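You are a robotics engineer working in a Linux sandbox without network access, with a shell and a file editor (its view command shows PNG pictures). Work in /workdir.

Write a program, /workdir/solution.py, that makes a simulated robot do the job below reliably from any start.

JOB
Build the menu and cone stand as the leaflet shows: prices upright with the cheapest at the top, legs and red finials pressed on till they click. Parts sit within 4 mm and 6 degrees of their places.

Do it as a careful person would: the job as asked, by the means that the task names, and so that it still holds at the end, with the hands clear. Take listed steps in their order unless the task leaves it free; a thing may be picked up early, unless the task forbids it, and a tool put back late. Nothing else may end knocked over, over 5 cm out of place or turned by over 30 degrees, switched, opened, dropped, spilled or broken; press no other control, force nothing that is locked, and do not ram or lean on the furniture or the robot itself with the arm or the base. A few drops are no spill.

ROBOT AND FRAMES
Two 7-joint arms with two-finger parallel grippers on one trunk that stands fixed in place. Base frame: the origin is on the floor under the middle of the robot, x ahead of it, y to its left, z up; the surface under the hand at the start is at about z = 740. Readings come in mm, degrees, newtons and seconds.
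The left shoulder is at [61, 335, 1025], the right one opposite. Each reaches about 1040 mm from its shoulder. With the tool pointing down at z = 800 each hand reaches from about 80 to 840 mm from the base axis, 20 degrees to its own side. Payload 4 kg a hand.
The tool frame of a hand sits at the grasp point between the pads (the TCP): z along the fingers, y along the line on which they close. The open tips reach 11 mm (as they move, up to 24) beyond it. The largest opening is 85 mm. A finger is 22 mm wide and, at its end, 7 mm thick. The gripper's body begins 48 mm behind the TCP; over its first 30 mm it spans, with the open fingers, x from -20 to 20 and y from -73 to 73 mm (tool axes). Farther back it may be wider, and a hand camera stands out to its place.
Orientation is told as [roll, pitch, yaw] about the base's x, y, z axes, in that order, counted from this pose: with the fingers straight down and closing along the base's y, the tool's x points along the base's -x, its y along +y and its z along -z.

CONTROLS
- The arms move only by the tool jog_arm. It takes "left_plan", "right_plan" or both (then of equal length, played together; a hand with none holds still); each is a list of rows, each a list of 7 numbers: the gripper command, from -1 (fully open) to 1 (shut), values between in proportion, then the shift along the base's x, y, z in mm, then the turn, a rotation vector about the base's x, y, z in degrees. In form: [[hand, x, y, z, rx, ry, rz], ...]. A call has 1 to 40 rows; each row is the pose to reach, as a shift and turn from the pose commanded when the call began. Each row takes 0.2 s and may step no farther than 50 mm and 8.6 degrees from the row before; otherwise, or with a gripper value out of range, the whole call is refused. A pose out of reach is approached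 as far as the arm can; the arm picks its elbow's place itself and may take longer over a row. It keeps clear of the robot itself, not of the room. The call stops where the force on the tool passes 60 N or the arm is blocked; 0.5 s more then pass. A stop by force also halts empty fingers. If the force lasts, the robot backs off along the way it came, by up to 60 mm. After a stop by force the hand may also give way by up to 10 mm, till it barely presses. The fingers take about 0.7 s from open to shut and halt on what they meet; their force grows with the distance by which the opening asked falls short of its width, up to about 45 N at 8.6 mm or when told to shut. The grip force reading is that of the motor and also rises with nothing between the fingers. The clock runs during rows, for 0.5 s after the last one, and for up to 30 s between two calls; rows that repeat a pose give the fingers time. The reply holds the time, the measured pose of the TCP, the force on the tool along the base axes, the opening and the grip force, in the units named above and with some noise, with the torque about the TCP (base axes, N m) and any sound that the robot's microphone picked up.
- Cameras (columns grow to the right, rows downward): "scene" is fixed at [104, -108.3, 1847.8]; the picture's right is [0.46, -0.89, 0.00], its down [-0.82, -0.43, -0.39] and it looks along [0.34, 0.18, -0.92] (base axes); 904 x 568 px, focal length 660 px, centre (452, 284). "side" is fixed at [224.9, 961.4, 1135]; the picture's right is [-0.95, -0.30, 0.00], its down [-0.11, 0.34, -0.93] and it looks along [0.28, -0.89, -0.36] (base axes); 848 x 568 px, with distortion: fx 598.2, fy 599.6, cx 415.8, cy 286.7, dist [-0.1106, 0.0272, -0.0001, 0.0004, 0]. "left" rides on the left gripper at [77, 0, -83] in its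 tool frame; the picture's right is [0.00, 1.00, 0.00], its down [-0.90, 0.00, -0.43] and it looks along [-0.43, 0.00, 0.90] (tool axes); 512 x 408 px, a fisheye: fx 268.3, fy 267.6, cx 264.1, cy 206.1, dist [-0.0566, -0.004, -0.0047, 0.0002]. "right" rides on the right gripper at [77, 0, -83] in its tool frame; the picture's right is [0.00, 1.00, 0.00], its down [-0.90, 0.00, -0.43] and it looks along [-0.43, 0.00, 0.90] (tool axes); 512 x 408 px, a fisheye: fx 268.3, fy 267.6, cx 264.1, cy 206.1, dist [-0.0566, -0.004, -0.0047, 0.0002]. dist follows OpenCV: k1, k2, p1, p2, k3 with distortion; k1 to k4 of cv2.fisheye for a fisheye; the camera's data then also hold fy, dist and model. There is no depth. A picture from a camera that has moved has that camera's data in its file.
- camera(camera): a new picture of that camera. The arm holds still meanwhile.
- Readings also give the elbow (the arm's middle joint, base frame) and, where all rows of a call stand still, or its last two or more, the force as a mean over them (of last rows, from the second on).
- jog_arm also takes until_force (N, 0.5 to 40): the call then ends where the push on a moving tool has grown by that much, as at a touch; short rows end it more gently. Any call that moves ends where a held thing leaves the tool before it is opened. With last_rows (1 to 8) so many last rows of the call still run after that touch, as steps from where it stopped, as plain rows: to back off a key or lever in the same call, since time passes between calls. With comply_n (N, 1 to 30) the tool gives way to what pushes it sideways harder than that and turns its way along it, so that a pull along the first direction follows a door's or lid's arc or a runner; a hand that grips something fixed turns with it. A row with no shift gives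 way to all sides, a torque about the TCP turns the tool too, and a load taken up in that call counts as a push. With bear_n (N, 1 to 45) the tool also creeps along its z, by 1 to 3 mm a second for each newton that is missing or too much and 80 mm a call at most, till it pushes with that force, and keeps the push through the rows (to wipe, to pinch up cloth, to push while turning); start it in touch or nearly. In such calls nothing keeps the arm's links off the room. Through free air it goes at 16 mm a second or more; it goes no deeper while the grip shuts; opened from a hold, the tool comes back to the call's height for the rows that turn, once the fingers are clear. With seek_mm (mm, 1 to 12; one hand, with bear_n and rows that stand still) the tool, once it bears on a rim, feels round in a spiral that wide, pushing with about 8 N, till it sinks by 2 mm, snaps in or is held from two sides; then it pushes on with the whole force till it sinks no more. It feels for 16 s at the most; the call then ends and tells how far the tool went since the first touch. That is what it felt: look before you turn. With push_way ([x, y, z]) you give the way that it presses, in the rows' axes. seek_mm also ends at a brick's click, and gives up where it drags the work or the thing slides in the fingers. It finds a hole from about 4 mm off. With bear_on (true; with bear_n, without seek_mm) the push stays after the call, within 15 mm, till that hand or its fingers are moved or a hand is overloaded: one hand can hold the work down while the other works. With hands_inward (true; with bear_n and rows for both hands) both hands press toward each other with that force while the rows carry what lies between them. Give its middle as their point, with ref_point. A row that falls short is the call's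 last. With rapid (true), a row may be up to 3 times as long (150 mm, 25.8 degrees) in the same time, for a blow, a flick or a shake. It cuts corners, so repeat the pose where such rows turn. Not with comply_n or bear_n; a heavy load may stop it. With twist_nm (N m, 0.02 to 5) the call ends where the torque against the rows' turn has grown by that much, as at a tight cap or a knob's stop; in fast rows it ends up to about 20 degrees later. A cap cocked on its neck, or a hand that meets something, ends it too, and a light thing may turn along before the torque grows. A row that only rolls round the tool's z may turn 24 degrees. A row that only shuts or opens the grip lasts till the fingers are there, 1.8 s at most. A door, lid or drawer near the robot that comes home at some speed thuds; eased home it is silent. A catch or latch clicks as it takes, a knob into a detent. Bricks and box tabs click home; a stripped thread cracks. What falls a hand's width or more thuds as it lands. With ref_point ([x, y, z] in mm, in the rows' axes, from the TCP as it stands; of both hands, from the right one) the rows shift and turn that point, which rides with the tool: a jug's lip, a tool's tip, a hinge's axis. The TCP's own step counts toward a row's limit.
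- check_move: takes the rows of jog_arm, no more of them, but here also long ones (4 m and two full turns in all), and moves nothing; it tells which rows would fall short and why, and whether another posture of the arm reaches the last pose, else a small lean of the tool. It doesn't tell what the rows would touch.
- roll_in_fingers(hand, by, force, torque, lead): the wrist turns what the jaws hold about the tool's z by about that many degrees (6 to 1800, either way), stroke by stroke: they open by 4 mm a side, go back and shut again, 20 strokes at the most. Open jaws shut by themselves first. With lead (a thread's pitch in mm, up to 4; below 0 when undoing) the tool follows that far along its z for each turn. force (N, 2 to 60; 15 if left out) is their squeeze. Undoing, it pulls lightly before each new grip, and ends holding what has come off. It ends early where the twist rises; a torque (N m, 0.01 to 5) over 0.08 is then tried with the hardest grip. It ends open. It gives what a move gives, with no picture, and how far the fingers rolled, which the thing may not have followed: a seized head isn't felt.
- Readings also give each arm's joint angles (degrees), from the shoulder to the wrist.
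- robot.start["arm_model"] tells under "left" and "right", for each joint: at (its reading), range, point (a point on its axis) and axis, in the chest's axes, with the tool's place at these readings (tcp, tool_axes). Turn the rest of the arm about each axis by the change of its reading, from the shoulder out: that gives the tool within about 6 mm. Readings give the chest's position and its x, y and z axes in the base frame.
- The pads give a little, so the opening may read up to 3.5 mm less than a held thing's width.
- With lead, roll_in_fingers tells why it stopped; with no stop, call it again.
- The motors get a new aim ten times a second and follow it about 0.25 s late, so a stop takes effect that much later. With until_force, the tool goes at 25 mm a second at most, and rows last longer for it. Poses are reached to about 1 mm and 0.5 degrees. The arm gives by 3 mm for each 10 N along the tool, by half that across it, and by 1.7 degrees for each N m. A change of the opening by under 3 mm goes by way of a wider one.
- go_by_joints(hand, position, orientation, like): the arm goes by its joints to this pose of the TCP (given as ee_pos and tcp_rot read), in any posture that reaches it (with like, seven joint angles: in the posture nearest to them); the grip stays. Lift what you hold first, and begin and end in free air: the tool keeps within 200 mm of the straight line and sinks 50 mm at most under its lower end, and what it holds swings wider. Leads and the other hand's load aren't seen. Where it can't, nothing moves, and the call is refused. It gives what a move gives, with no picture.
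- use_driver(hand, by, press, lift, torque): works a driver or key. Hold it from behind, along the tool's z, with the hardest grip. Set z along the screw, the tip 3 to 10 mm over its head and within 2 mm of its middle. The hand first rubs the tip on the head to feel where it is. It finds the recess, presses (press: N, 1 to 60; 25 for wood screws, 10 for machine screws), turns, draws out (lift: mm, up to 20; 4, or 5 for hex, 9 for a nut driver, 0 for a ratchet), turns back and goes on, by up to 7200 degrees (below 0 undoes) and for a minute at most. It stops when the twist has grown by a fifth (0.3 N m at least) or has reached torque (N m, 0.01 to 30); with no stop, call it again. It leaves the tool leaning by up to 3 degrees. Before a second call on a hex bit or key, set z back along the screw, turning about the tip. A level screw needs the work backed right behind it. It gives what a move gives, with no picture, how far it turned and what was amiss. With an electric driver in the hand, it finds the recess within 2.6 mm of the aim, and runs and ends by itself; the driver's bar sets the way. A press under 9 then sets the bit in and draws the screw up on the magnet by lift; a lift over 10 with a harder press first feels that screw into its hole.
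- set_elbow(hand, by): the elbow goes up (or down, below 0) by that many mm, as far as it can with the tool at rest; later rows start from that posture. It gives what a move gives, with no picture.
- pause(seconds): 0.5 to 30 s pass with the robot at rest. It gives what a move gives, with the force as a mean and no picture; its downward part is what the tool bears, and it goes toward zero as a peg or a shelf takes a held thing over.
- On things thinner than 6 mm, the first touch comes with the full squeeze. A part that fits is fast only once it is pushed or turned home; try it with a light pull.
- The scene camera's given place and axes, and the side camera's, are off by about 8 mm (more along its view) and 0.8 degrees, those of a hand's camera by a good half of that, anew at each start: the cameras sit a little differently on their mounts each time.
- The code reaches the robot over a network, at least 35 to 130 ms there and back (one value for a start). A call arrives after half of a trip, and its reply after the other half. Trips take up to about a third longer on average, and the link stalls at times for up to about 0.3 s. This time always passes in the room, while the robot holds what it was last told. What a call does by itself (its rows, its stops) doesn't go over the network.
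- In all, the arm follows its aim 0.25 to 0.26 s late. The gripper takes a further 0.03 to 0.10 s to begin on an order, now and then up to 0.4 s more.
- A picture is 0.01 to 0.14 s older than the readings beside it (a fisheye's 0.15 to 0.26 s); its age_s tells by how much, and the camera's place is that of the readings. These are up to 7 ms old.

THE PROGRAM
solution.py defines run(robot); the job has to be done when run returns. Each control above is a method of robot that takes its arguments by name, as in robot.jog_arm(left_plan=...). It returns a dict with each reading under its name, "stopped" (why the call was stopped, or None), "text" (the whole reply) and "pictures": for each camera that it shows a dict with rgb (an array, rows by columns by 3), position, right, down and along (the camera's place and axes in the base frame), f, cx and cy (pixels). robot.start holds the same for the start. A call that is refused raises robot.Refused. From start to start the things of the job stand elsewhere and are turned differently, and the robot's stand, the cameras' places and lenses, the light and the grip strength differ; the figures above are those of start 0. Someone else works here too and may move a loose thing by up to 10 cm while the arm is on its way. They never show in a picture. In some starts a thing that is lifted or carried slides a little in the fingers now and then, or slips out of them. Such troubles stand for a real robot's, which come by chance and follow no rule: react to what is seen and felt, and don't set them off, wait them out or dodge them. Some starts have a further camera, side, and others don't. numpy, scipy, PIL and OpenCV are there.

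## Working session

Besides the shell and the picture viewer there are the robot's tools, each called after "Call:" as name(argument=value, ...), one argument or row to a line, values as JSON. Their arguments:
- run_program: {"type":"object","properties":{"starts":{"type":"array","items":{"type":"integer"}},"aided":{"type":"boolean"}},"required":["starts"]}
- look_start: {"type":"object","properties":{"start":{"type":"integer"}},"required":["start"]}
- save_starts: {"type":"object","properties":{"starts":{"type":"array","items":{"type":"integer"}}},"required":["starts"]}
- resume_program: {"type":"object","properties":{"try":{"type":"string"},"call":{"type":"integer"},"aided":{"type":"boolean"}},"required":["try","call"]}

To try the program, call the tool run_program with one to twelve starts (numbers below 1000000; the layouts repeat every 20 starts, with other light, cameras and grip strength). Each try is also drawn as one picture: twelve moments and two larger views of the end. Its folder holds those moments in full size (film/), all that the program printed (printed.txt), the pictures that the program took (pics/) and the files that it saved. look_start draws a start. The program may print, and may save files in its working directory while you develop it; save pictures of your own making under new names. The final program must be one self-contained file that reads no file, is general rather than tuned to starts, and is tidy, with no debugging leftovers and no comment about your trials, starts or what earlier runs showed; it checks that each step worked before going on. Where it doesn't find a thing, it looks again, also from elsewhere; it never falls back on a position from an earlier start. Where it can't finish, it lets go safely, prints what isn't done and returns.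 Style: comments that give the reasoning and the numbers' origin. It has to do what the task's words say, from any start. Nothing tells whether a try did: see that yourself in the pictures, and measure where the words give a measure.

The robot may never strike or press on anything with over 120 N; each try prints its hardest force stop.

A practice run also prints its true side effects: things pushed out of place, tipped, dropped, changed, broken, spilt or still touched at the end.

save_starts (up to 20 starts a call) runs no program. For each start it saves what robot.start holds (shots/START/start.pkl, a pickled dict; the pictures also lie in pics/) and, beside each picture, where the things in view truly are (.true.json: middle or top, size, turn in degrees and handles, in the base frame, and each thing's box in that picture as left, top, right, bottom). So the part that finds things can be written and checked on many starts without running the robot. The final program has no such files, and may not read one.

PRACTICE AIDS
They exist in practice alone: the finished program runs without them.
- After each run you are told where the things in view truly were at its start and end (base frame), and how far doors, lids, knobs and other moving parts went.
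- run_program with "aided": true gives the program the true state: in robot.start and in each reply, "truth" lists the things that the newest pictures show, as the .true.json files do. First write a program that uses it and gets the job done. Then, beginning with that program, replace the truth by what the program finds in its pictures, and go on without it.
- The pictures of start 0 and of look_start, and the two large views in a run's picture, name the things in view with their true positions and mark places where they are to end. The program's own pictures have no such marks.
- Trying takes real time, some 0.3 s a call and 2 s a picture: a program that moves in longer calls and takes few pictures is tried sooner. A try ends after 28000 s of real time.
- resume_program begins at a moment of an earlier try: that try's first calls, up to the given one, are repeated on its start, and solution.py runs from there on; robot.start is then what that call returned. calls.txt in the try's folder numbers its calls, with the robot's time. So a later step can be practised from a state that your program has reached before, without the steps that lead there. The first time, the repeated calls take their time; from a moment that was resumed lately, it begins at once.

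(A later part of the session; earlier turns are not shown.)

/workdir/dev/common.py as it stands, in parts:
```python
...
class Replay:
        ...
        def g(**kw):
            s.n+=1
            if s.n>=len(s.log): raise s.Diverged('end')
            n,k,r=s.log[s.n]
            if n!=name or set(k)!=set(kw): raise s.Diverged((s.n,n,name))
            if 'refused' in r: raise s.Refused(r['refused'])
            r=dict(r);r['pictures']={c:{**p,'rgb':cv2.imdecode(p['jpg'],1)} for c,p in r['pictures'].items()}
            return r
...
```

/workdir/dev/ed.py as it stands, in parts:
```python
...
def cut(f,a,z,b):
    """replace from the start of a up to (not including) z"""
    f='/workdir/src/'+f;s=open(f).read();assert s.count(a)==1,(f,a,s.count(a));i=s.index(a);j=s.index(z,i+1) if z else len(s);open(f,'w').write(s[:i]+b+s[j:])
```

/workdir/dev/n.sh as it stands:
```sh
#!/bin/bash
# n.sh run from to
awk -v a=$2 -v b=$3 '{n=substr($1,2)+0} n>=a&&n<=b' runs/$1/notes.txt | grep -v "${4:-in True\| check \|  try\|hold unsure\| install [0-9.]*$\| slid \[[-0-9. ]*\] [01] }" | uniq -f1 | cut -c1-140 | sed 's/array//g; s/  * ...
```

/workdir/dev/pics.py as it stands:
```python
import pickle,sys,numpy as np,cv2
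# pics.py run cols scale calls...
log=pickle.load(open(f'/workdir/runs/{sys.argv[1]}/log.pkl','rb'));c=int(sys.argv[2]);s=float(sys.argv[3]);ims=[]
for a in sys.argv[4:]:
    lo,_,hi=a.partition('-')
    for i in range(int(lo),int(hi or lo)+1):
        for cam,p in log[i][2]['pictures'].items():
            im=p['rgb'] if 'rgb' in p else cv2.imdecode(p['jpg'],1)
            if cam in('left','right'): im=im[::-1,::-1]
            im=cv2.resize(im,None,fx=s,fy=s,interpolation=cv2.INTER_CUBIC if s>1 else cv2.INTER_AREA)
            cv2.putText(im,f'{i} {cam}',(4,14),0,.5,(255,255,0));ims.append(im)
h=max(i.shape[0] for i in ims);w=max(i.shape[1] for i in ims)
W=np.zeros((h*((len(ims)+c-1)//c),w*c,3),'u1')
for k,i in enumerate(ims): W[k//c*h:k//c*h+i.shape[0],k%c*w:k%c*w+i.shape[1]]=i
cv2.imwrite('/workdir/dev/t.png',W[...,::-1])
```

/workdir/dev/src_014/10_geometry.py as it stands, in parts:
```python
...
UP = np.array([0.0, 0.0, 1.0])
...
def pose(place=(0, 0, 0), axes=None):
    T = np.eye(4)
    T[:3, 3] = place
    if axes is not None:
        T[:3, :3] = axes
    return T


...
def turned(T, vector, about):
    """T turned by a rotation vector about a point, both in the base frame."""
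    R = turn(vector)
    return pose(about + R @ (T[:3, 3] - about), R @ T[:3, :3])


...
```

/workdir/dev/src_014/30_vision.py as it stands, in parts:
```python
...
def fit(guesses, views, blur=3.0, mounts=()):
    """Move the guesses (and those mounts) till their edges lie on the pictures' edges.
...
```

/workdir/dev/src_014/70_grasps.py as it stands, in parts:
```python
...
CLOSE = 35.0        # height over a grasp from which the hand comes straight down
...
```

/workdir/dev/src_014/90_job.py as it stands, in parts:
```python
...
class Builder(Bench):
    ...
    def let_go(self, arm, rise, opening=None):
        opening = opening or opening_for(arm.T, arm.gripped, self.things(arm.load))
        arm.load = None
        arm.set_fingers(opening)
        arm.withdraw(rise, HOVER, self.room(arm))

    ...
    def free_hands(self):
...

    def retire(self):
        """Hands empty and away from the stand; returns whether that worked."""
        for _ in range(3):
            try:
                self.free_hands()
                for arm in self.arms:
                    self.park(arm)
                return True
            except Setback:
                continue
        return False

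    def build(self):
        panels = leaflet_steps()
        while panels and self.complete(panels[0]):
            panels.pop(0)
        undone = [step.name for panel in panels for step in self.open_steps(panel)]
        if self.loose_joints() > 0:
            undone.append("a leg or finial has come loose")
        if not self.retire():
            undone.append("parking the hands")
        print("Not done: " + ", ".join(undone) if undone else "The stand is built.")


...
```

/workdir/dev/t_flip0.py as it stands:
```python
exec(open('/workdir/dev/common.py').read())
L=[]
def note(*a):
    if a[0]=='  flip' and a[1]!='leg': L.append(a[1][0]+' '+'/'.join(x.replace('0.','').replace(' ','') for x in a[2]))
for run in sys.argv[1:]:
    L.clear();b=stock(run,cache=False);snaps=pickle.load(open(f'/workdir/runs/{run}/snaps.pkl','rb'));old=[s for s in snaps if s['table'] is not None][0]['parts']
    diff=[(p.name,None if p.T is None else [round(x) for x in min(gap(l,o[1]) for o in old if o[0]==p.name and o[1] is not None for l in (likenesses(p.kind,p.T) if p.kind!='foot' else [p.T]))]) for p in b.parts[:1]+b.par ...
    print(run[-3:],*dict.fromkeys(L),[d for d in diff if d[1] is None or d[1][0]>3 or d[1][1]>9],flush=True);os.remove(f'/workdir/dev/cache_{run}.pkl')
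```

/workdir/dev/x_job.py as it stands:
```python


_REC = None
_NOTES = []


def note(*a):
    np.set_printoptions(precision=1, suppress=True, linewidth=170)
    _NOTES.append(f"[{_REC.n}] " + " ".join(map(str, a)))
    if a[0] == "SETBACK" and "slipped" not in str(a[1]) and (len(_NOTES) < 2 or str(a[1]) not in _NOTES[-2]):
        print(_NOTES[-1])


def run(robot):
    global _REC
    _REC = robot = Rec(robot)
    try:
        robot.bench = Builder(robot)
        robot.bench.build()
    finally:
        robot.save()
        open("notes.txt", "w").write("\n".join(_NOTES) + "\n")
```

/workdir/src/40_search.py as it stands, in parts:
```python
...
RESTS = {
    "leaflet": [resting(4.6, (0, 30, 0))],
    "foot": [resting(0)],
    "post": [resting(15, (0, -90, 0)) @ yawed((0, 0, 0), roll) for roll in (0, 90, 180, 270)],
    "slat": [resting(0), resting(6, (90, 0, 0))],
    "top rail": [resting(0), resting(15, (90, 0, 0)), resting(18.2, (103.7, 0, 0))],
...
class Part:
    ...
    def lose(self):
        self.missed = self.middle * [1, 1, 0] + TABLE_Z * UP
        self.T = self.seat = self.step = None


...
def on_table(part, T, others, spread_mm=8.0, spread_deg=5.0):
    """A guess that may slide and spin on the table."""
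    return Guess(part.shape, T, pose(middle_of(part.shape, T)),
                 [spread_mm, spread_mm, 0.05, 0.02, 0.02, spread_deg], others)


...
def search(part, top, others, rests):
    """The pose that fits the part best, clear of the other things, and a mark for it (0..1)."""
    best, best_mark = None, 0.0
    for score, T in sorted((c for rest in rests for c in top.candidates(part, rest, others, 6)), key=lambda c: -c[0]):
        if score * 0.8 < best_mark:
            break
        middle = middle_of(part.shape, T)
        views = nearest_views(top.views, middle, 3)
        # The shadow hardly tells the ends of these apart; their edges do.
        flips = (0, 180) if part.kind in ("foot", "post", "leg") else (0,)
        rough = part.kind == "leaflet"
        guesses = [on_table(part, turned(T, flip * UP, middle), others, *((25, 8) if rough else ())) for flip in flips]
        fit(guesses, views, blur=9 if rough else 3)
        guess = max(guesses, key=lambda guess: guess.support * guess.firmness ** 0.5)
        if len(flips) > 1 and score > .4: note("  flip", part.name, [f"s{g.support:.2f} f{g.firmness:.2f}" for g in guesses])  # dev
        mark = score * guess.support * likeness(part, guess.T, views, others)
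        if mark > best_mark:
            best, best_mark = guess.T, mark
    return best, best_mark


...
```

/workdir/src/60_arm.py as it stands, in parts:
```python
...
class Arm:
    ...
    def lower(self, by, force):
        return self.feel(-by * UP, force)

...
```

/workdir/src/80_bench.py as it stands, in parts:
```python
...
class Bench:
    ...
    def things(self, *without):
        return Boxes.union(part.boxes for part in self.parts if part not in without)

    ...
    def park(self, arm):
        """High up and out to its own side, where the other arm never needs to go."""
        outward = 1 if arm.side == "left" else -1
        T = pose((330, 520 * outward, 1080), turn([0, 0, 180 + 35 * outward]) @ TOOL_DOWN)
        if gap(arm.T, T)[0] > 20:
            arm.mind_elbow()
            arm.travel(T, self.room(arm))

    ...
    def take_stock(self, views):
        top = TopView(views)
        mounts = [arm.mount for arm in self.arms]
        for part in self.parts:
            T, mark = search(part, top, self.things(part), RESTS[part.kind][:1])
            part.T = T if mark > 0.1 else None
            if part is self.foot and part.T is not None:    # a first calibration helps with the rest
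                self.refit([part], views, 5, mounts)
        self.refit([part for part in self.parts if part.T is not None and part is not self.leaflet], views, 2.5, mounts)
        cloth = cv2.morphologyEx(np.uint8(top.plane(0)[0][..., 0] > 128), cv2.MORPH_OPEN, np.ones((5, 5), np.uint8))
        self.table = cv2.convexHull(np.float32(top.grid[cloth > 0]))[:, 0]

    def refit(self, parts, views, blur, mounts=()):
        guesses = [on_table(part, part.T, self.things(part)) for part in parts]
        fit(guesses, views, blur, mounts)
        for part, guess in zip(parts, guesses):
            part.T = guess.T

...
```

```bash
cd /workdir; export OMP_NUM_THREADS=1 OPENBLAS_NUM_THREADS=1; python3 - <<'E'
import sys;sys.path.insert(0,'dev')
from ed import *
cut('40_search.py','''        # The shadow hardly tells the ends of these apart''','''        mark = score * guess.support''','''        # The shadow hardly tells the ends of these apart, nor to 4 mm where a post ends; their edges do.
        flips = (0, 180) if part.kind in ("foot", "post", "leg") else (0,)
        slides = (-4, 0, 4) if part.kind == "post" else (0,)
        rough = part.kind == "leaflet"
        guesses = [on_table(part, turned(T, flip * UP, middle) @ pose(slide * Z), others, *((25, 8) if rough else ()))
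                   for flip in flips for slide in slides]
        fit(guesses, views, blur=9 if rough else 3)
        guess = max(guesses, key=lambda guess: guess.support * guess.firmness ** 0.5)
        if len(flips) > 1 and score > .4: note("  flip", part.name, [max(f"s{g.support:.2f} f{g.firmness:.2f}" for g in gs) for gs in (guesses[:len(slides)], guesses[len(slides):])])  # dev
''')
cut('80_bench.py','''        for part in self.parts:
            T, mark = search''','''        self.refit([part for part in self.parts''','''        # The foot gives a first calibration. Only with that do its sockets and pegs clearly tell its front from its back.
        for number, part in enumerate([self.foot] + self.parts):
            T, mark = search(part, top, self.things(part), RESTS[part.kind][:1])
            part.T = T if mark > 0.1 or number == 0 else None
            if part is self.foot and part.T is not None:
                self.refit([part], views, 5, mounts)
''')
E
(python3 dev/t_flip0.py $(cd runs; ls -d 014*) > /tmp/a.txt 2>&1 &  python3 dev/t_flip0.py $(cd runs; ls -d 011*) > /tmp/b.txt 2>&1; wait); cut -c1-200 /tmp/a.txt /tmp/b.txt
```

```text
t60 f s27f17/s46f43 f s40f37/s70f70 p s70f47/s90f89 p s69f46/s86f82 []
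t61 f s30f27/s51f43 f s34f30/s62f61 p s65f43/s80f59 p s67f45/s85f78 []
t63 f s30f22/s37f26 f s43f35/s74f71 p s71f45/s90f87 p s66f47/s82f74 []
t64 f s24f20/s40f38 f s38f34/s66f65 p s63f39/s81f71 p s62f34/s84f74 []
t66 f s13f07/s25f17 f s38f33/s68f66 p s64f36/s85f69 p s66f43/s87f81 []
t68 f s22f17/s36f34 f s40f37/s68f66 p s63f42/s80f78 p s66f43/s86f84 []
t69 f s21f15/s32f27 f s41f35/s73f72 p s70f42/s92f86 p s70f45/s91f86 []
t72 f s21f15/s36f37 f s41f36/s72f71 p s71f41/s91f78 p s69f44/s91f81 []
t74 f s24f17/s41f29 f s43f38/s70f69 p s70f46/s87f83 p s63f43/s81f77 []
t75 f s22f20/s29f21 f s37f36/s61f59 p s66f38/s86f76 p s69f41/s89f74 [('post', [83, 8])]
t78 f s20f17/s28f13 f s39f35/s70f68 p s70f41/s85f73 p s71f48/s89f81 []
t79 f s35f27/s58f48 f s40f36/s69f66 p s68f45/s86f80 p s70f50/s88f77 []
101 f s24f22/s38f41 f s32f28/s57f56 p s55f27/s71f59 p s63f40/s80f72 []
102 f s23f18/s11f06 f s64f60/s35f26 p s62f41/s80f71 p s67f45/s86f71 []
105 f s18f15/s34f26 f s41f38/s71f72 p s70f40/s89f78 p s67f36/s86f72 []
107 f s27f25/s16f12 f s62f60/s39f34 p s73f52/s90f77 p s67f38/s91f83 []
108 f s25f23/s32f30 f s35f32/s61f59 p s62f40/s80f78 p s66f43/s86f79 []
110 f s26f23/s46f39 f s41f36/s73f72 p s68f41/s89f84 p s71f48/s90f82 []
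111 f s27f20/s38f30 f s43f38/s69f69 p s66f43/s85f78 p s68f42/s88f77 []
113 f s30f24/s43f34 f s40f36/s65f62 p s65f48/s78f67 p s66f46/s84f74 []
114 f s22f20/s36f34 f s35f31/s59f56 p s72f49/s91f83 p s66f47/s83f82 []
116 f s19f16/s35f30 f s35f29/s68f63 p s68f40/s84f70 p s63f45/s80f71 []
117 f s28f20/s29f31 f s37f33/s64f62 p s70f46/s87f76 p s70f45/s89f80 []
119 f s29f21/s47f37 f s44f36/s71f69 p s64f43/s82f75 p s65f45/s83f73 []
```

```bash
cd /workdir; export OMP_NUM_THREADS=1 OPENBLAS_NUM_THREADS=1; python3 - <<'E'
import sys;sys.path.insert(0,'dev')
from ed import *
cut('90_job.py','    def retire(self):','    def build(self):','''    def retire(self):
        """Hands empty and away from the stand; returns whether that worked."""
        for attempt in range(4):
            try:
                for arm in self.arms:
                    if arm.load and attempt >= 2:       # no better place was found for it than straight below
                        any(arm.lower(150, 3) for _ in range(3))
                        arm.load.lose()
                        self.let_go(arm, CLOSE)
                self.free_hands()
                for arm in self.arms:
                    self.park(arm)
                return True
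            except Setback:
                continue
        return False

''')
E
(python3 dev/t_dry.py 005_start0 006_start19 006_start8 > /tmp/a.txt 2>&1 & python3 dev/t_dry.py 007_start16 006_start13 006_start1 > /tmp/b.txt 2>&1; wait); cat /tmp/a.txt /tmp/b.txt; dev/build.sh dev/rec.py dev/x_job.py
```

```text
The stand is built.
005_start0 [] rows s 617.7 55
The stand is built.
006_start19 [] rows s 603.0 67
The stand is built.
006_start8 [] rows s 611.1 133
The stand is built.
007_start16 [] rows s 616.0 67
The stand is built.
006_start13 [] rows s 577.0 47
The stand is built.
006_start1 [] rows s 587.5 54
2582 solution.py
```

Call:
run_program(
  starts=[120,123,124,126,128,129,132,134,135,136,138,139],
)

```text
start 120: the program ran to its end; ended at 1036 s after 654 calls; force stops 0; side effects: none; picture: runs/015_start120/film.png
truly, at the start (base frame, mm): menu stand foot middle [524.0, 24.0, 763.0], turned -95.0 degrees; grooved post middle [528.0, -279.0, 755.0], turned 82.0 degrees; grooved post middle [452.0, -290.0, 755.0], turned 90.0 degrees; white price slat middle [422.0, 376.0, 751.0], turned -90.0 degrees; yellow price slat middle [614.0, 302.0, 751.0], turned -94.0 degrees; orange price slat middle [317.0, 425.0, 751.0], turned -108.0 degrees; purple price slat middle [473.0, 371.0, 751.0], turned -93.0 degrees; brown price slat middle [380.0, 370.0, 751.0], turned -90.0 degrees; pink price slat middle [533.0, 408.0, 751.0], turned -99.0 degrees; top rail middle [458.0, 233.0, 768.0], turned 0.0 degrees; steel drip trough middle [385.0, -322.0, 748.0], turned 85.0 degrees; cone rail middle [691.0, -210.0, 747.0], turned -105.0 degrees; card cone middle [348.0, 125.0, 755.0], turned -90.0 degrees; card cone middle [348.0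, 33.0, 755.0], turned -90.0 degrees; card cone middle [348.0, -59.0, 755.0], turned -90.0 degrees; red finial middle [290.0, -266.0, 752.0], turned -137.0 degrees
truly, at the end (base frame, mm): menu stand foot middle [524.0, 24.0, 763.0], turned -95.0 degrees; grooved post middle [584.0, 125.0, 864.0], turned -95.0 degrees; grooved post middle [568.0, -84.0, 864.0], turned 85.0 degrees; white price slat middle [576.0, 20.0, 937.0], turned 86.0 degrees; yellow price slat middle [576.0, 21.0, 915.0], turned -94.0 degrees; orange price slat middle [576.0, 20.0, 893.0], turned -94.0 degrees; purple price slat middle [576.0, 20.0, 871.0], turned 86.0 degrees; brown price slat middle [576.0, 19.0, 849.0], turned -94.0 degrees; pink price slat middle [576.0, 21.0, 827.0], turned 86.0 degrees; top rail middle [575.0, 21.0, 978.0], turned 86.0 degrees; steel drip trough middle [482.0, 28.0, 778.0], turned -94.0 degrees; cone rail middle [482.0, 28.0, 832.0], turned -95.0 degrees; card cone middle [477.0, -40.0, 831.0], turned 9.0 degrees; card cone middle [488.0, 96.0, 831.0], turned -166.0 degrees; card cone middle [481.0, 28.0, 832.0], turned -32.0 degrees; red finial middle [584.0, 125.0, 979.0], turned -90.0 degrees
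The stand is built.

start 123: the program ran to its end; ended at 1214 s after 760 calls; force stops 0; side effects: none; picture: runs/015_start123/film.png
truly, at the start (base frame, mm): menu stand foot middle [513.0, -9.0, 763.0], turned -93.0 degrees; grooved post middle [579.0, -370.0, 755.0], turned 108.0 degrees; grooved post middle [469.0, -301.0, 755.0], turned 102.0 degrees; white price slat middle [439.0, 362.0, 751.0], turned -83.0 degrees; yellow price slat middle [601.0, 314.0, 751.0], turned -91.0 degrees; orange price slat middle [297.0, 405.0, 751.0], turned 88.0 degrees; purple price slat middle [491.0, 313.0, 751.0], turned 90.0 degrees; brown price slat middle [336.0, 325.0, 751.0], turned -89.0 degrees; pink price slat middle [559.0, 346.0, 751.0], turned -90.0 degrees; top rail middle [468.0, 168.0, 768.0], turned -2.0 degrees; steel drip trough middle [380.0, -338.0, 748.0], turned -96.0 degrees; cone rail middle [759.0, -177.0, 747.0], turned -95.0 degrees; card cone middle [348.0, 75.0, 755.0], turned -90.0 degrees; card cone middle [348.0, -17.0, 755.0], turned -90.0 degrees; card cone middle [348.0, -109.0, 755.0], turned -90.0 degrees; red finial middle [288.0, -340.0, 752.0], turned -64.0 degrees
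truly, at the end (base frame, mm): menu stand foot middle [513.0, -9.0, 763.0], turned -92.0 degrees; grooved post middle [560.0, -116.0, 864.0], turned 87.0 degrees; grooved post middle [569.0, 94.0, 864.0], turned -93.0 degrees; white price slat middle [564.0, -10.0, 937.0], turned 88.0 degrees; yellow price slat middle [565.0, -12.0, 915.0], turned -93.0 degrees; orange price slat middle [565.0, -9.0, 893.0], turned 87.0 degrees; purple price slat middle [565.0, -12.0, 871.0], turned -93.0 degrees; brown price slat middle [566.0, -10.0, 849.0], turned -92.0 degrees; pink price slat middle [565.0, -12.0, 827.0], turned 88.0 degrees; top rail middle [566.0, -10.0, 978.0], turned 87.0 degrees; steel drip trough middle [471.0, -7.0, 778.0], turned 87.0 degrees; cone rail middle [470.0, -7.0, 832.0], turned -93.0 degrees; card cone middle [470.0, -8.0, 831.0], turned -85.0 degrees; card cone middle [468.0, -75.0, 831.0], turned 0.0 degrees; card cone middle [475.0, 61.0, 831.0], turned -165.0 degrees; red finial middle [569.0, 94.0, 979.0], turned -48.0 degrees
[248] SETBACK the purple slat is not where it was
The stand is built.

start 124: the program ran to its end; ended at 1041 s after 644 calls; force stops 0; side effects: none; picture: runs/015_start124/film.png
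truly, at the start (base frame, mm): menu stand foot middle [544.0, -66.0, 763.0], turned -81.0 degrees; grooved post middle [607.0, -386.0, 755.0], turned 110.0 degrees; grooved post middle [464.0, -359.0, 755.0], turned 80.0 degrees; white price slat middle [621.0, 283.0, 751.0], turned 85.0 degrees; yellow price slat middle [560.0, 253.0, 751.0], turned -92.0 degrees; orange price slat middle [324.0, 262.0, 751.0], turned -81.0 degrees; purple price slat middle [486.0, 265.0, 751.0], turned -90.0 degrees; brown price slat middle [423.0, 334.0, 751.0], turned 89.0 degrees; pink price slat middle [527.0, 277.0, 751.0], turned -89.0 degrees; top rail middle [409.0, 123.0, 768.0], turned -4.0 degrees; steel drip trough middle [377.0, -349.0, 748.0], turned -92.0 degrees; cone rail middle [802.0, -375.0, 747.0], turned -63.0 degrees; card cone middle [348.0, 25.0, 755.0], turned -90.0 degrees; card cone middle [349.0, -67.0, 755.0], turned -90.0 degrees; card cone middle [349.0, -159.0, 755.0], turned -90.0 degrees; red finial middle [296.0, -443.0, 752.0], turned 5.0 degrees
truly, at the end (base frame, mm): menu stand foot middle [544.0, -66.0, 763.0], turned -81.0 degrees; grooved post middle [579.0, 46.0, 864.0], turned -80.0 degrees; grooved post middle [612.0, -162.0, 864.0], turned 99.0 degrees; white price slat middle [595.0, -57.0, 937.0], turned 99.0 degrees; yellow price slat middle [595.0, -57.0, 915.0], turned -81.0 degrees; orange price slat middle [595.0, -57.0, 893.0], turned -81.0 degrees; purple price slat middle [596.0, -57.0, 871.0], turned -81.0 degrees; brown price slat middle [596.0, -58.0, 849.0], turned -81.0 degrees; pink price slat middle [596.0, -58.0, 827.0], turned 99.0 degrees; top rail middle [594.0, -58.0, 978.0], turned -81.0 degrees; steel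 drip trough middle [503.0, -74.0, 778.0], turned -81.0 degrees; cone rail middle [503.0, -73.0, 832.0], turned -81.0 degrees; card cone middle [493.0, -6.0, 831.0], turned -166.0 degrees; card cone middle [514.0, -140.0, 831.0], turned 14.0 degrees; card cone middle [503.0, -73.0, 831.0], turned -35.0 degrees; red finial middle [579.0, 46.0, 979.0], turned -68.0 degrees
[481] SETBACK the cone rail is not where it was
The stand is built.

start 126: the program ran to its end; ended at 1322 s after 817 calls; force stops 0; side effects: none; picture: runs/015_start126/film.png
truly, at the start (base frame, mm): menu stand foot middle [481.0, -37.0, 763.0], turned -94.0 degrees; grooved post middle [529.0, -354.0, 755.0], turned 95.0 degrees; grooved post middle [434.0, -329.0, 755.0], turned 71.0 degrees; white price slat middle [376.0, 345.0, 751.0], turned -85.0 degrees; yellow price slat middle [424.0, 168.0, 751.0], turned 169.0 degrees; orange price slat middle [284.0, 408.0, 751.0], turned 96.0 degrees; purple price slat middle [427.0, 339.0, 751.0], turned 82.0 degrees; brown price slat middle [333.0, 310.0, 751.0], turned -91.0 degrees; pink price slat middle [495.0, 319.0, 751.0], turned -89.0 degrees; top rail middle [587.0, 272.0, 768.0], turned -94.0 degrees; steel drip trough middle [324.0, -354.0, 748.0], turned -88.0 degrees; cone rail middle [687.0, -353.0, 747.0], turned -116.0 degrees; card cone middle [298.0, 75.0, 755.0], turned -90.0 degrees; card cone middle [298.0, -17.0, 755.0], turned -90.0 degrees; card cone middle [298.0, -109.0, 755.0], turned -90.0 degrees; red finial middle [264.0, -361.0, 752.0], turned -82.0 degrees
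truly, at the end (base frame, mm): menu stand foot middle [480.0, -38.0, 763.0], turned -94.0 degrees; grooved post middle [539.0, 64.0, 864.0], turned -94.0 degrees; grooved post middle [525.0, -146.0, 864.0], turned 86.0 degrees; white price slat middle [533.0, -42.0, 937.0], turned 86.0 degrees; yellow price slat middle [533.0, -41.0, 915.0], turned 86.0 degrees; orange price slat middle [533.0, -40.0, 893.0], turned 86.0 degrees; purple price slat middle [532.0, -43.0, 871.0], turned -94.0 degrees; brown price slat middle [532.0, -40.0, 849.0], turned -94.0 degrees; pink price slat middle [533.0, -42.0, 827.0], turned -94.0 degrees; top rail middle [531.0, -41.0, 978.0], turned -94.0 degrees; steel drip trough middle [439.0, -35.0, 778.0], turned -94.0 degrees; cone rail middle [438.0, -35.0, 832.0], turned 87.0 degrees; card cone middle [439.0, -34.0, 832.0], turned -124.0 degrees; card cone middle [298.0, -17.0, 755.0], turned -90.0 degrees; card cone middle [322.0, 107.0, 755.0], turned 31.0 degrees; red finial middle [539.0, 64.0, 979.0], turned -93.0 degrees
[647] SETBACK the foot is not where it was
[713] SETBACK the foot is nowhere to be seen
[765] SETBACK the foot is nowhere to be seen
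[817] SETBACK the foot is nowhere to be seen
Not done: cone, cone

start 128: the program ran to its end; ended at 1223 s after 786 calls; force stops 0; side effects: none; picture: runs/015_start128/film.png
truly, at the start (base frame, mm): menu stand foot middle [717.0, -23.0, 763.0], turned -14.0 degrees; grooved post middle [641.0, -318.0, 755.0], turned 89.0 degrees; grooved post middle [572.0, -279.0, 755.0], turned 93.0 degrees; white price slat middle [536.0, 388.0, 751.0], turned -82.0 degrees; yellow price slat middle [785.0, 292.0, 751.0], turned 88.0 degrees; orange price slat middle [419.0, 353.0, 751.0], turned -106.0 degrees; purple price slat middle [579.0, 360.0, 751.0], turned -89.0 degrees; brown price slat middle [481.0, 367.0, 751.0], turned -94.0 degrees; pink price slat middle [648.0, 354.0, 751.0], turned -86.0 degrees; top rail middle [608.0, 200.0, 768.0], turned -1.0 degrees; steel drip trough middle [465.0, -217.0, 748.0], turned 101.0 degrees; cone rail middle [795.0, -284.0, 747.0], turned -122.0 degrees; card cone middle [448.0, 125.0, 755.0], turned -90.0 degrees; card cone middle [448.0, 33.0, 755.0], turned -90.0 degrees; card cone middle [449.0, -59.0, 755.0], turned -90.0 degrees; red finial middle [391.0, -282.0, 752.0], turned -44.0 degrees
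truly, at the end (base frame, mm): menu stand foot middle [717.0, -23.0, 763.0], turned -14.0 degrees; grooved post middle [627.0, 52.0, 864.0], turned -14.0 degrees; grooved post middle [831.0, 3.0, 864.0], turned 167.0 degrees; white price slat middle [729.0, 27.0, 937.0], turned 167.0 degrees; yellow price slat middle [730.0, 27.0, 915.0], turned 166.0 degrees; orange price slat middle [729.0, 27.0, 893.0], turned -13.0 degrees; purple price slat middle [730.0, 28.0, 871.0], turned 166.0 degrees; brown price slat middle [730.0, 27.0, 849.0], turned 167.0 degrees; pink price slat middle [730.0, 28.0, 827.0], turned 166.0 degrees; top rail middle [729.0, 28.0, 978.0], turned -14.0 degrees; steel drip trough middle [708.0, -65.0, 778.0], turned -14.0 degrees; cone rail middle [706.0, -64.0, 832.0], turned 166.0 degrees; card cone middle [705.0, -64.0, 831.0], turned -74.0 degrees; card cone middle [639.0, -48.0, 832.0], turned -75.0 degrees; card cone middle [773.0, -81.0, 831.0], turned -53.0 degrees; red finial middle [627.0, 52.0, 979.0], turned 31.0 degrees
The stand is built.

start 129: the program ran to its end; ended at 1060 s after 655 calls; force stops 0; side effects: none; picture: runs/015_start129/film.png
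truly, at the start (base frame, mm): menu stand foot middle [542.0, -74.0, 763.0], turned -78.0 degrees; grooved post middle [548.0, -393.0, 755.0], turned 74.0 degrees; grooved post middle [451.0, -384.0, 755.0], turned 91.0 degrees; white price slat middle [440.0, 283.0, 751.0], turned -89.0 degrees; yellow price slat middle [557.0, 334.0, 751.0], turned 106.0 degrees; orange price slat middle [271.0, 329.0, 751.0], turned -81.0 degrees; purple price slat middle [483.0, 275.0, 751.0], turned -97.0 degrees; brown price slat middle [375.0, 316.0, 751.0], turned -108.0 degrees; pink price slat middle [634.0, 278.0, 751.0], turned 101.0 degrees; top rail middle [490.0, 109.0, 768.0], turned 2.0 degrees; steel drip trough middle [374.0, -389.0, 748.0], turned -98.0 degrees; cone rail middle [696.0, -418.0, 747.0], turned -63.0 degrees; card cone middle [348.0, 25.0, 755.0], turned -90.0 degrees; card cone middle [348.0, -67.0, 755.0], turned -90.0 degrees; card cone middle [348.0, -159.0, 755.0], turned -90.0 degrees; red finial middle [252.0, -462.0, 752.0], turned -69.0 degrees
truly, at the end (base frame, mm): menu stand foot middle [542.0, -74.0, 763.0], turned -78.0 degrees; grooved post middle [571.0, 39.0, 864.0], turned -77.0 degrees; grooved post middle [615.0, -166.0, 864.0], turned 101.0 degrees; white price slat middle [593.0, -64.0, 937.0], turned -78.0 degrees; yellow price slat middle [593.0, -64.0, 915.0], turned -78.0 degrees; orange price slat middle [593.0, -63.0, 893.0], turned -78.0 degrees; purple price slat middle [594.0, -64.0, 871.0], turned -78.0 degrees; brown price slat middle [593.0, -64.0, 849.0], turned -78.0 degrees; pink price slat middle [593.0, -64.0, 827.0], turned 102.0 degrees; top rail middle [593.0, -62.0, 978.0], turned 102.0 degrees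; steel drip trough middle [502.0, -85.0, 778.0], turned -78.0 degrees; cone rail middle [501.0, -84.0, 832.0], turned 102.0 degrees; card cone middle [486.0, -17.0, 831.0], turned -166.0 degrees; card cone middle [515.0, -150.0, 831.0], turned 14.0 degrees; card cone middle [500.0, -84.0, 831.0], turned -32.0 degrees; red finial middle [571.0, 39.0, 979.0], turned -126.0 degrees
[228] SETBACK the orange slat is not where it was
The stand is built.

start 132: the program ran to its end; ended at 1042 s after 644 calls; force stops 0; side effects: none; picture: runs/015_start132/film.png
truly, at the start (base frame, mm): menu stand foot middle [477.0, -83.0, 763.0], turned -91.0 degrees; grooved post middle [478.0, -363.0, 755.0], turned 90.0 degrees; grooved post middle [400.0, -353.0, 755.0], turned 94.0 degrees; white price slat middle [371.0, 284.0, 751.0], turned 112.0 degrees; yellow price slat middle [577.0, 353.0, 751.0], turned -83.0 degrees; orange price slat middle [285.0, 260.0, 751.0], turned -90.0 degrees; purple price slat middle [592.0, 56.0, 751.0], turned -87.0 degrees; brown price slat middle [242.0, 305.0, 751.0], turned 80.0 degrees; pink price slat middle [465.0, 388.0, 751.0], turned 78.0 degrees; top rail middle [435.0, 158.0, 768.0], turned 0.0 degrees; steel drip trough middle [315.0, -392.0, 748.0], turned -98.0 degrees; cone rail middle [719.0, -390.0, 747.0], turned 173.0 degrees; card cone middle [298.0, 25.0, 755.0], turned -90.0 degrees; card cone middle [299.0, -67.0, 755.0], turned -90.0 degrees; card cone middle [299.0, -159.0, 755.0], turned -90.0 degrees; red finial middle [209.0, -391.0, 752.0], turned -114.0 degrees
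truly, at the end (base frame, mm): menu stand foot middle [477.0, -83.0, 763.0], turned -91.0 degrees; grooved post middle [532.0, 20.0, 864.0], turned -91.0 degrees; grooved post middle [527.0, -190.0, 864.0], turned 89.0 degrees; white price slat middle [530.0, -85.0, 937.0], turned -91.0 degrees; yellow price slat middle [530.0, -85.0, 915.0], turned 89.0 degrees; orange price slat middle [529.0, -85.0, 893.0], turned -92.0 degrees; purple price slat middle [530.0, -85.0, 871.0], turned -91.0 degrees; brown price slat middle [529.0, -84.0, 849.0], turned 89.0 degrees; pink price slat middle [530.0, -84.0, 827.0], turned -91.0 degrees; top rail middle [530.0, -85.0, 978.0], turned 89.0 degrees; steel drip trough middle [436.0, -83.0, 778.0], turned -91.0 degrees; cone rail middle [436.0, -83.0, 832.0], turned -91.0 degrees; card cone middle [436.0, -14.0, 832.0], turned -180.0 degrees; card cone middle [436.0, -83.0, 832.0], turned -149.0 degrees; card cone middle [435.0, -151.0, 831.0], turned 2.0 degrees; red finial middle [532.0, 20.0, 979.0], turned -110.0 degrees
[160] SETBACK the brown slat is not where it was
The stand is built.

start 134: the program ran to its end; ended at 1350 s after 829 calls; force stops 0; side effects: none; picture: runs/015_start134/film.png
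truly, at the start (base frame, mm): menu stand foot middle [538.0, 0.0, 763.0], turned -99.0 degrees; grooved post middle [582.0, -305.0, 755.0], turned 83.0 degrees; grooved post middle [461.0, -299.0, 755.0], turned 89.0 degrees; white price slat middle [441.0, 410.0, 751.0], turned -93.0 degrees; yellow price slat middle [630.0, 381.0, 751.0], turned -111.0 degrees; orange price slat middle [313.0, 363.0, 751.0], turned -96.0 degrees; purple price slat middle [479.0, 360.0, 751.0], turned -89.0 degrees; brown price slat middle [397.0, 374.0, 751.0], turned -92.0 degrees; pink price slat middle [546.0, 396.0, 751.0], turned -84.0 degrees; top rail middle [527.0, 228.0, 768.0], turned 2.0 degrees; steel drip trough middle [379.0, -334.0, 748.0], turned -97.0 degrees; cone rail middle [723.0, -296.0, 747.0], turned -102.0 degrees; card cone middle [348.0, 125.0, 755.0], turned -90.0 degrees; card cone middle [348.0, 33.0, 755.0], turned -90.0 degrees; card cone middle [348.0, -59.0, 755.0], turned -90.0 degrees; red finial middle [276.0, -323.0, 752.0], turned -34.0 degrees
truly, at the end (base frame, mm): menu stand foot middle [538.0, 0.0, 763.0], turned -99.0 degrees; grooved post middle [606.0, 95.0, 864.0], turned -99.0 degrees; grooved post middle [572.0, -112.0, 864.0], turned 81.0 degrees; white price slat middle [589.0, -9.0, 937.0], turned 81.0 degrees; yellow price slat middle [589.0, -10.0, 915.0], turned 81.0 degrees; orange price slat middle [589.0, -8.0, 893.0], turned -99.0 degrees; purple price slat middle [589.0, -9.0, 871.0], turned 81.0 degrees; brown price slat middle [589.0, -9.0, 849.0], turned -99.0 degrees; pink price slat middle [590.0, -9.0, 827.0], turned 81.0 degrees; top rail middle [589.0, -8.0, 978.0], turned 81.0 degrees; steel drip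 trough middle [497.0, 5.0, 778.0], turned 82.0 degrees; cone rail middle [496.0, 7.0, 832.0], turned -99.0 degrees; card cone middle [497.0, 7.0, 832.0], turned -70.0 degrees; card cone middle [485.0, -62.0, 832.0], turned 6.0 degrees; card cone middle [506.0, 74.0, 831.0], turned -172.0 degrees; red finial middle [606.0, 95.0, 979.0], turned -3.0 degrees
[160] SETBACK the post does not go in
[685] SETBACK the fingers missed the cone
[732] SETBACK the fingers missed the cone
The stand is built.

start 135: the program ran to its end; ended at 959 s after 593 calls; force stops 0; side effects: none; picture: runs/015_start135/film.png
truly, at the start (base frame, mm): menu stand foot middle [503.0, -190.0, 763.0], turned -88.0 degrees; grooved post middle [508.0, -522.0, 755.0], turned 84.0 degrees; grooved post middle [412.0, -507.0, 755.0], turned 93.0 degrees; white price slat middle [379.0, 200.0, 751.0], turned -100.0 degrees; yellow price slat middle [547.0, 273.0, 751.0], turned 74.0 degrees; orange price slat middle [268.0, 154.0, 751.0], turned -86.0 degrees; purple price slat middle [438.0, 159.0, 751.0], turned -88.0 degrees; brown price slat middle [318.0, 158.0, 751.0], turned -91.0 degrees; pink price slat middle [471.0, 203.0, 751.0], turned -89.0 degrees; top rail middle [381.0, 13.0, 768.0], turned 1.0 degrees; steel drip trough middle [327.0, -426.0, 748.0], turned 86.0 degrees; cone rail middle [714.0, -459.0, 747.0], turned 76.0 degrees; card cone middle [299.0, -75.0, 755.0], turned -90.0 degrees; card cone middle [299.0, -167.0, 755.0], turned -90.0 degrees; card cone middle [299.0, -259.0, 755.0], turned -90.0 degrees; red finial middle [328.0, -549.0, 752.0], turned -178.0 degrees
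truly, at the end (base frame, mm): menu stand foot middle [503.0, -190.0, 763.0], turned -88.0 degrees; grooved post middle [551.0, -83.0, 864.0], turned -88.0 degrees; grooved post middle [559.0, -293.0, 864.0], turned 92.0 degrees; white price slat middle [555.0, -189.0, 937.0], turned 92.0 degrees; yellow price slat middle [555.0, -189.0, 915.0], turned 92.0 degrees; orange price slat middle [555.0, -189.0, 893.0], turned -88.0 degrees; purple price slat middle [555.0, -188.0, 871.0], turned -88.0 degrees; brown price slat middle [554.0, -188.0, 849.0], turned -88.0 degrees; pink price slat middle [555.0, -188.0, 827.0], turned -88.0 degrees; top rail middle [554.0, -187.0, 978.0], turned -88.0 degrees; steel drip trough middle [462.0, -192.0, 778.0], turned 91.0 degrees; cone rail middle [461.0, -191.0, 832.0], turned -88.0 degrees; card cone middle [464.0, -260.0, 832.0], turned 17.0 degrees; card cone middle [459.0, -122.0, 832.0], turned -149.0 degrees; card cone middle [460.0, -190.0, 831.0], turned -163.0 degrees; red finial middle [551.0, -83.0, 979.0], turned -175.0 degrees
The stand is built.

start 136: the program ran to its end; ended at 1271 s after 780 calls; force stops 0; side effects: none; picture: runs/015_start136/film.png
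truly, at the start (base frame, mm): menu stand foot middle [672.0, -118.0, 763.0], turned -83.0 degrees; grooved post middle [750.0, -446.0, 755.0], turned 92.0 degrees; grooved post middle [644.0, -461.0, 755.0], turned 113.0 degrees; white price slat middle [573.0, 197.0, 751.0], turned -91.0 degrees; yellow price slat middle [760.0, 320.0, 751.0], turned -105.0 degrees; orange price slat middle [470.0, 258.0, 751.0], turned -106.0 degrees; purple price slat middle [629.0, 186.0, 751.0], turned 103.0 degrees; brown price slat middle [533.0, 233.0, 751.0], turned -88.0 degrees; pink price slat middle [677.0, 210.0, 751.0], turned -90.0 degrees; top rail middle [650.0, 60.0, 768.0], turned 0.0 degrees; steel drip trough middle [509.0, -404.0, 748.0], turned -91.0 degrees; cone rail middle [836.0, -407.0, 747.0], turned -93.0 degrees; card cone middle [498.0, -25.0, 755.0], turned -90.0 degrees; card cone middle [498.0, -117.0, 755.0], turned -90.0 degrees; card cone middle [498.0, -209.0, 755.0], turned -90.0 degrees; red finial middle [439.0, -528.0, 752.0], turned -130.0 degrees
truly, at the end (base frame, mm): menu stand foot middle [672.0, -118.0, 763.0], turned -83.0 degrees; grooved post middle [738.0, -216.0, 864.0], turned 98.0 degrees; grooved post middle [711.0, -7.0, 864.0], turned -83.0 degrees; white price slat middle [725.0, -111.0, 937.0], turned -83.0 degrees; yellow price slat middle [724.0, -111.0, 915.0], turned 97.0 degrees; orange price slat middle [725.0, -110.0, 893.0], turned -83.0 degrees; purple price slat middle [724.0, -111.0, 871.0], turned 97.0 degrees; brown price slat middle [725.0, -111.0, 849.0], turned -83.0 degrees; pink price slat middle [725.0, -111.0, 827.0], turned 97.0 degrees; top rail middle [725.0, -112.0, 978.0], turned -83.0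 degrees; steel drip trough middle [632.0, -123.0, 778.0], turned 98.0 degrees; cone rail middle [631.0, -124.0, 832.0], turned -83.0 degrees; card cone middle [640.0, -192.0, 831.0], turned -35.0 degrees; card cone middle [622.0, -55.0, 832.0], turned -127.0 degrees; card cone middle [630.0, -124.0, 832.0], turned -52.0 degrees; red finial middle [738.0, -216.0, 979.0], turned 38.0 degrees
The stand is built.

start 138: the program ran to its end; ended at 951 s after 599 calls; force stops 0; side effects: none; picture: runs/015_start138/film.png
truly, at the start (base frame, mm): menu stand foot middle [575.0, -118.0, 763.0], turned -85.0 degrees; grooved post middle [642.0, -409.0, 755.0], turned 108.0 degrees; grooved post middle [544.0, -438.0, 755.0], turned 90.0 degrees; white price slat middle [495.0, 245.0, 751.0], turned -91.0 degrees; yellow price slat middle [649.0, 232.0, 751.0], turned -77.0 degrees; orange price slat middle [348.0, 230.0, 751.0], turned -104.0 degrees; purple price slat middle [537.0, 230.0, 751.0], turned -95.0 degrees; brown price slat middle [430.0, 237.0, 751.0], turned -86.0 degrees; pink price slat middle [584.0, 242.0, 751.0], turned -91.0 degrees; top rail middle [509.0, 66.0, 768.0], turned -3.0 degrees; steel drip trough middle [432.0, -386.0, 748.0], turned 88.0 degrees; cone rail middle [794.0, -262.0, 747.0], turned 96.0 degrees; card cone middle [398.0, -25.0, 755.0], turned -90.0 degrees; card cone middle [399.0, -117.0, 755.0], turned -90.0 degrees; card cone middle [399.0, -209.0, 755.0], turned -90.0 degrees; red finial middle [451.0, -523.0, 752.0], turned 180.0 degrees
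truly, at the end (base frame, mm): menu stand foot middle [575.0, -118.0, 763.0], turned -85.0 degrees; grooved post middle [635.0, -218.0, 864.0], turned 95.0 degrees; grooved post middle [618.0, -9.0, 864.0], turned -85.0 degrees; white price slat middle [628.0, -115.0, 937.0], turned -85.0 degrees; yellow price slat middle [628.0, -115.0, 915.0], turned -85.0 degrees; orange price slat middle [627.0, -114.0, 893.0], turned -86.0 degrees; purple price slat middle [628.0, -113.0, 871.0], turned -85.0 degrees; brown price slat middle [627.0, -113.0, 849.0], turned -86.0 degrees; pink price slat middle [627.0, -115.0, 827.0], turned -85.0 degrees; top rail middle [627.0, -113.0, 978.0], turned 95.0 degrees; steel drip trough middle [533.0, -122.0, 778.0], turned -85.0 degrees; cone rail middle [533.0, -121.0, 832.0], turned -85.0 degrees; card cone middle [534.0, -122.0, 831.0], turned -22.0 degrees; card cone middle [528.0, -52.0, 832.0], turned -160.0 degrees; card cone middle [540.0, -189.0, 831.0], turned -10.0 degrees; red finial middle [635.0, -218.0, 979.0], turned 25.0 degrees
The stand is built.

start 139: the program ran to its end; ended at 1650 s after 952 calls; force stops 0; side effects: none; picture: runs/015_start139/film.png
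truly, at the start (base frame, mm): menu stand foot middle [686.0, -174.0, 763.0], turned -167.0 degrees; grooved post middle [642.0, -454.0, 755.0], turned 94.0 degrees; grooved post middle [531.0, -419.0, 755.0], turned 80.0 degrees; white price slat middle [462.0, 226.0, 751.0], turned -81.0 degrees; yellow price slat middle [673.0, 222.0, 751.0], turned -103.0 degrees; orange price slat middle [341.0, 236.0, 751.0], turned 81.0 degrees; purple price slat middle [524.0, 212.0, 751.0], turned -89.0 degrees; brown price slat middle [402.0, 191.0, 751.0], turned 82.0 degrees; pink price slat middle [579.0, 253.0, 751.0], turned -88.0 degrees; top rail middle [567.0, 70.0, 768.0], turned 3.0 degrees; steel drip trough middle [442.0, -381.0, 748.0], turned -89.0 degrees; cone rail middle [809.0, -424.0, 747.0], turned 29.0 degrees; card cone middle [398.0, -25.0, 755.0], turned -90.0 degrees; card cone middle [399.0, -117.0, 755.0], turned -90.0 degrees; card cone middle [399.0, -209.0, 755.0], turned -90.0 degrees; red finial middle [453.0, -519.0, 752.0], turned 47.0 degrees
truly, at the end (base frame, mm): menu stand foot middle [685.0, -173.0, 763.0], turned -167.0 degrees; grooved post middle [799.0, -200.0, 864.0], turned -167.0 degrees; grooved post middle [595.0, -247.0, 864.0], turned 13.0 degrees; white price slat middle [698.0, -223.0, 937.0], turned -167.0 degrees; yellow price slat middle [698.0, -223.0, 915.0], turned -167.0 degrees; orange price slat middle [697.0, -223.0, 893.0], turned 13.0 degrees; purple price slat middle [698.0, -223.0, 871.0], turned -167.0 degrees; brown price slat middle [698.0, -224.0, 849.0], turned 13.0 degrees; pink price slat middle [698.0, -223.0, 827.0], turned -167.0 degrees; top rail middle [698.0, -224.0, 978.0], turned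 13.0 degrees; steel drip trough middle [677.0, -132.0, 778.0], turned 13.0 degrees; cone rail middle [676.0, -132.0, 832.0], turned 13.0 degrees; card cone middle [675.0, -131.0, 831.0], turned -122.0 degrees; card cone middle [399.0, -117.0, 755.0], turned -90.0 degrees; card cone middle [399.0, -209.0, 755.0], turned -90.0 degrees; red finial middle [595.0, -247.0, 979.0], turned -163.0 degrees
[904] SETBACK the cone is nowhere to be seen
[952] SETBACK the left arm finds no way
Not done: cone, cone, cone, parking the hands
```

```bash
cd /workdir; export OMP_NUM_THREADS=1 OPENBLAS_NUM_THREADS=1; dev/n.sh 015_start126 560 720 '  try\|hold unsure' ; echo; dev/n.sh 015_start139 740 960 '  try\|hold unsure'; echo; dev/n.sh 015_start134 100 200 '  try\|hold unsure\| slid';  dev/n.sh 015_start134 600 830 '  try\|hold unsure\| slid'; for d in runs/015*; do grep " in \| press " $d/notes.txt | tail -1 | cut -c1-50; done
```

```text
[588] in True al 0.4 h 12.2 -1.0 4 0 stand ['0.70', '0.00', '0.00'] [-0.1 -0.7 -0.2]
[592] check [ 1. 1.2 0.2 -0.3 -0.1 0.8] 0.82 0.9 0.66
[593] == cone install 0.7
[620] in True al 0.6 h 1.3 1.3 4 0 stand ['0.58', '0.46'] [ 0.3 -0.3 0.1]
[624] check [ 1.7 0.5 -0.5 0. 0.3 -0. ] 0.75 0.82 0.7
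[624] == cone install 0.8
[647] SETBACK the foot is not where it was
[713] look for foot 750 [555. -34.2 760.3] None
[713] SETBACK the foot is nowhere to be seen

[743] check [-0.3 -0.1 0.1 0. 0.1 0.1] 0.81 0.85 0.55
[744] == cone install 0.1
[760] SETBACK the cone has slipped out of the fingers
[792] look for cone 260 [ 102. -148.9 847.8] None
[810] look for cone 260 [161.1 169.2 778. ] None
[885] look for cone 750 [ -39.7 -153. 771. ] None
[904] look for cone 750 [-121.5 -101. 813.1] None
[904] SETBACK the cone is nowhere to be seen
[938] look for cone 260 [-68. -44.4 896.2] None
[952] look for cone 260 [-89.2 17.2 750.7] None
[952] SETBACK the left arm finds no way

[103] check [ 0.7 0.5 0.7 0. 0. -0. ] 0.53 0.77 0.51
[103] groove 0.34 0.0
[103] == post install 0.0
[133] in False al 0.5 h 30.6 30.1 0 0 stand ['0.64'] [ 0.2 -0.1 -0.1]
[145] in False al 0.5 h 30.4 29.7 0 0 stand ['0.65'] [-0.2 -0.3 -0. ]
[159] in False al 0.5 h 29.5 28.1 0 0 stand ['0.64'] [-0.1 -0.2 -0. ]
[160] SETBACK the post does not go in
[604] in True al 0.6 h -2.5 -2.5 4 0 stand ['0.35'] [ 0.9 -0.1 0.8]
[608] check [ 0.8 -1.1 0.5 0.1 0.3 0.2] 0.96 0.94 0.66
[609] == cone rail install 0.2
[636] in True al 1.2 h 5.4 5.4 4 0 stand ['0.60', '0.00', '0.00'] [ 0.1 0.4 -0.1]
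[640] check [-0.5 0.2 5.5 0.1 -2.4 0.3] 0.75 0.87 0.69
[641] == cone install 0.4
[667] in True al 0.4 h 3.3 3.3 4 0 stand ['0.36', '0.11'] [-0.1 0.6 0. ]
[671] check [ 1.7 -0.8 3.9 -1.1 -1. 0. ] 0.48 0.67 0.6
[671] == cone install 0.9
[685] SETBACK the fingers missed the cone
[719] look for cone 260 [343.1 -59.5 759.2] (([347.9, -58.9, 756. ]), ([-1. , -0. , 0.2]))
[719] == cone install 0.9
[732] SETBACK the fingers missed the cone
[766] look for cone 260 [342.4 -59.9 758.2] (([348.2, -59. , 756.1]), ([-1. , 0. , 0.2]))
[766] == cone install 1.0
[793] in True al 0.4 h 6.6 6.6 4 0 stand ['0.56', '0.04'] [-0.9 -0. -0. ]
[797] check [ 0.1 -0.5 0.4 -0.4 -0.4 0. ] 0.73 0.81 0.41
[797] == cone install 1.4
[823] in True al 0.4 h 1.3 1.3 4 0 stand ['0.65', '0.78'] [ 1.1 -0.9 -0.3]
[827] check [ 1.3 0.1 0.4 0.3 0.3 -0. ] 0.8 0.86 0.49
[648] in True al 0.3 h 2.2 2.2 4 0 stand ['0.25', 
[754] in True al 0.8 h 1.2 1.2 4 0 stand ['0.63', 
[638] in True al 0.5 h 1.6 1.6 4 0 stand ['0.66', 
[620] in True al 0.6 h 1.3 1.3 4 0 stand ['0.58', 
[780] in True al 0.7 h 1.7 1.7 4 0 stand ['0.77', 
[649] in True al 0.3 h 1.1 1.1 4 0 stand ['0.56', 
[638] in True al 0.5 h 1.5 1.5 4 0 stand ['0.85', 
[823] in True al 0.4 h 1.3 1.3 4 0 stand ['0.65', 
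[587] in True al 0.4 h 1.8 1.8 4 0 stand ['0.54', 
[774] in True al 0.3 h 1.2 1.2 4 0 stand ['0.82', 
[593] in True al 0.3 h 1.4 1.4 4 0 stand ['0.77', 
[739] in True al 0.7 h -0.4 -0.4 4 0 stand ['0.54'
```

```bash
cd /workdir; export OMP_NUM_THREADS=1 OPENBLAS_NUM_THREADS=1; cat dev/calls.py; python3 dev/calls.py 015_start139 752 762 | cut -c1-220; python3 dev/pics.py 015_start139 4 0.8 750-776;cp dev/t.png dev/t2.png;  python3 dev/pics.py 015_start126 4 0.8 636-672
```

```text
import pickle,sys,numpy as np
log=pickle.load(open(f'/workdir/runs/{sys.argv[1]}/log.pkl','rb'))
a=int(sys.argv[2]) if len(sys.argv)>2 else 0;b=int(sys.argv[3]) if len(sys.argv)>3 else len(log)
for i,(n,k,r) in list(enumerate(log))[a:b]:
    if n=='pause': continue
    side='left' if 'left_plan' in k or k.get('hand')=='left' else 'right' if 'right_plan' in k or k.get('hand')=='right' else None
    o={x:y for x,y in k.items() if 'plan' not in x and x not in('hand','push_way')}
    pl=k.get(f'{side}_plan')
    s=f"{i} {n[:3]} {(side or '')[:1]} {o or ''} "+(f"{len(pl)}r {np.round(pl[-1],1).tolist()} " if pl else '')
    if n=='check_move': s+=r['text'][:250].replace('\n',' ')
    elif side: s+=f"t={r['t']} p={r[side+'_ee_pos']} r={r[side+'_tcp_rot']} F={np.round(r.get(side+'_mean force',r[side+'_contact_force'])).tolist()} o={r[side+'_opening']} g={r[side+'_grasp_force']:.0f}"+(f" q={np.round(r[side+'_joint angles']).tolist()}" if len(sys.argv)>4 else '')
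    if r.get('stopped'): s+=' '+r['stopped'].split('):')[-1].split(';')[0][:45]
    if r.get('heard'): s+=' HEARD '+str(r['heard'])
    print(s.replace(', ',',').replace('.0,',',').replace('.0]',']').replace("'",""))
752 cam  {camera: right} 
753 jog r  2r [-0.6,-0.3,-0.1,-5.4,0.2,0.1,0.1] t=1231.3 p=[441,-20.9,806] r=[-17.7,32,-12.5] F=[-0,-0,-1] o=68.1 g=0
754 jog r {until_force: 6} 14r [-0.6,0,0,-30,0,0,0] t=1234.8 p=[440.1,-20.9,775.9] r=[-17.7,32,-12.4] F=[-0,0,-0] o=68.1 g=0
755 jog r  3r [-0.1,0,0,0,0,0,0] t=1236.4 p=[440.1,-20.8,776.1] r=[-17.6,32,-12.4] F=[-0,-0,0] o=51.9 g=26
756 jog r  7r [-0.1,-1.7,-1.4,91.3,3.8,-4.7,-0] t=1238.6 p=[438.4,-22.1,867.5] r=[-12.1,28.5,-9.6] F=[0,-0,-1] o=51.9 g=26
758 cam  {camera: right} 
759 che r  6r [-0.1,224.9,-108.1,7.7,-4.2,-74.5,-4.8] every row is in reach
760 jog r  15r [-0.1,224.9,-108.1,128.7,-4.2,-74.5,-4.8] t=1243.9 p=[663.2,-130.4,996.9] r=[0.7,-45.5,-17.9] F=[-1,0,-0] o=46.8 g=1
761 che r  6r [-1,-264.3,-20.7,-7.7,61.3,45.6,-62] every row is in reach
```

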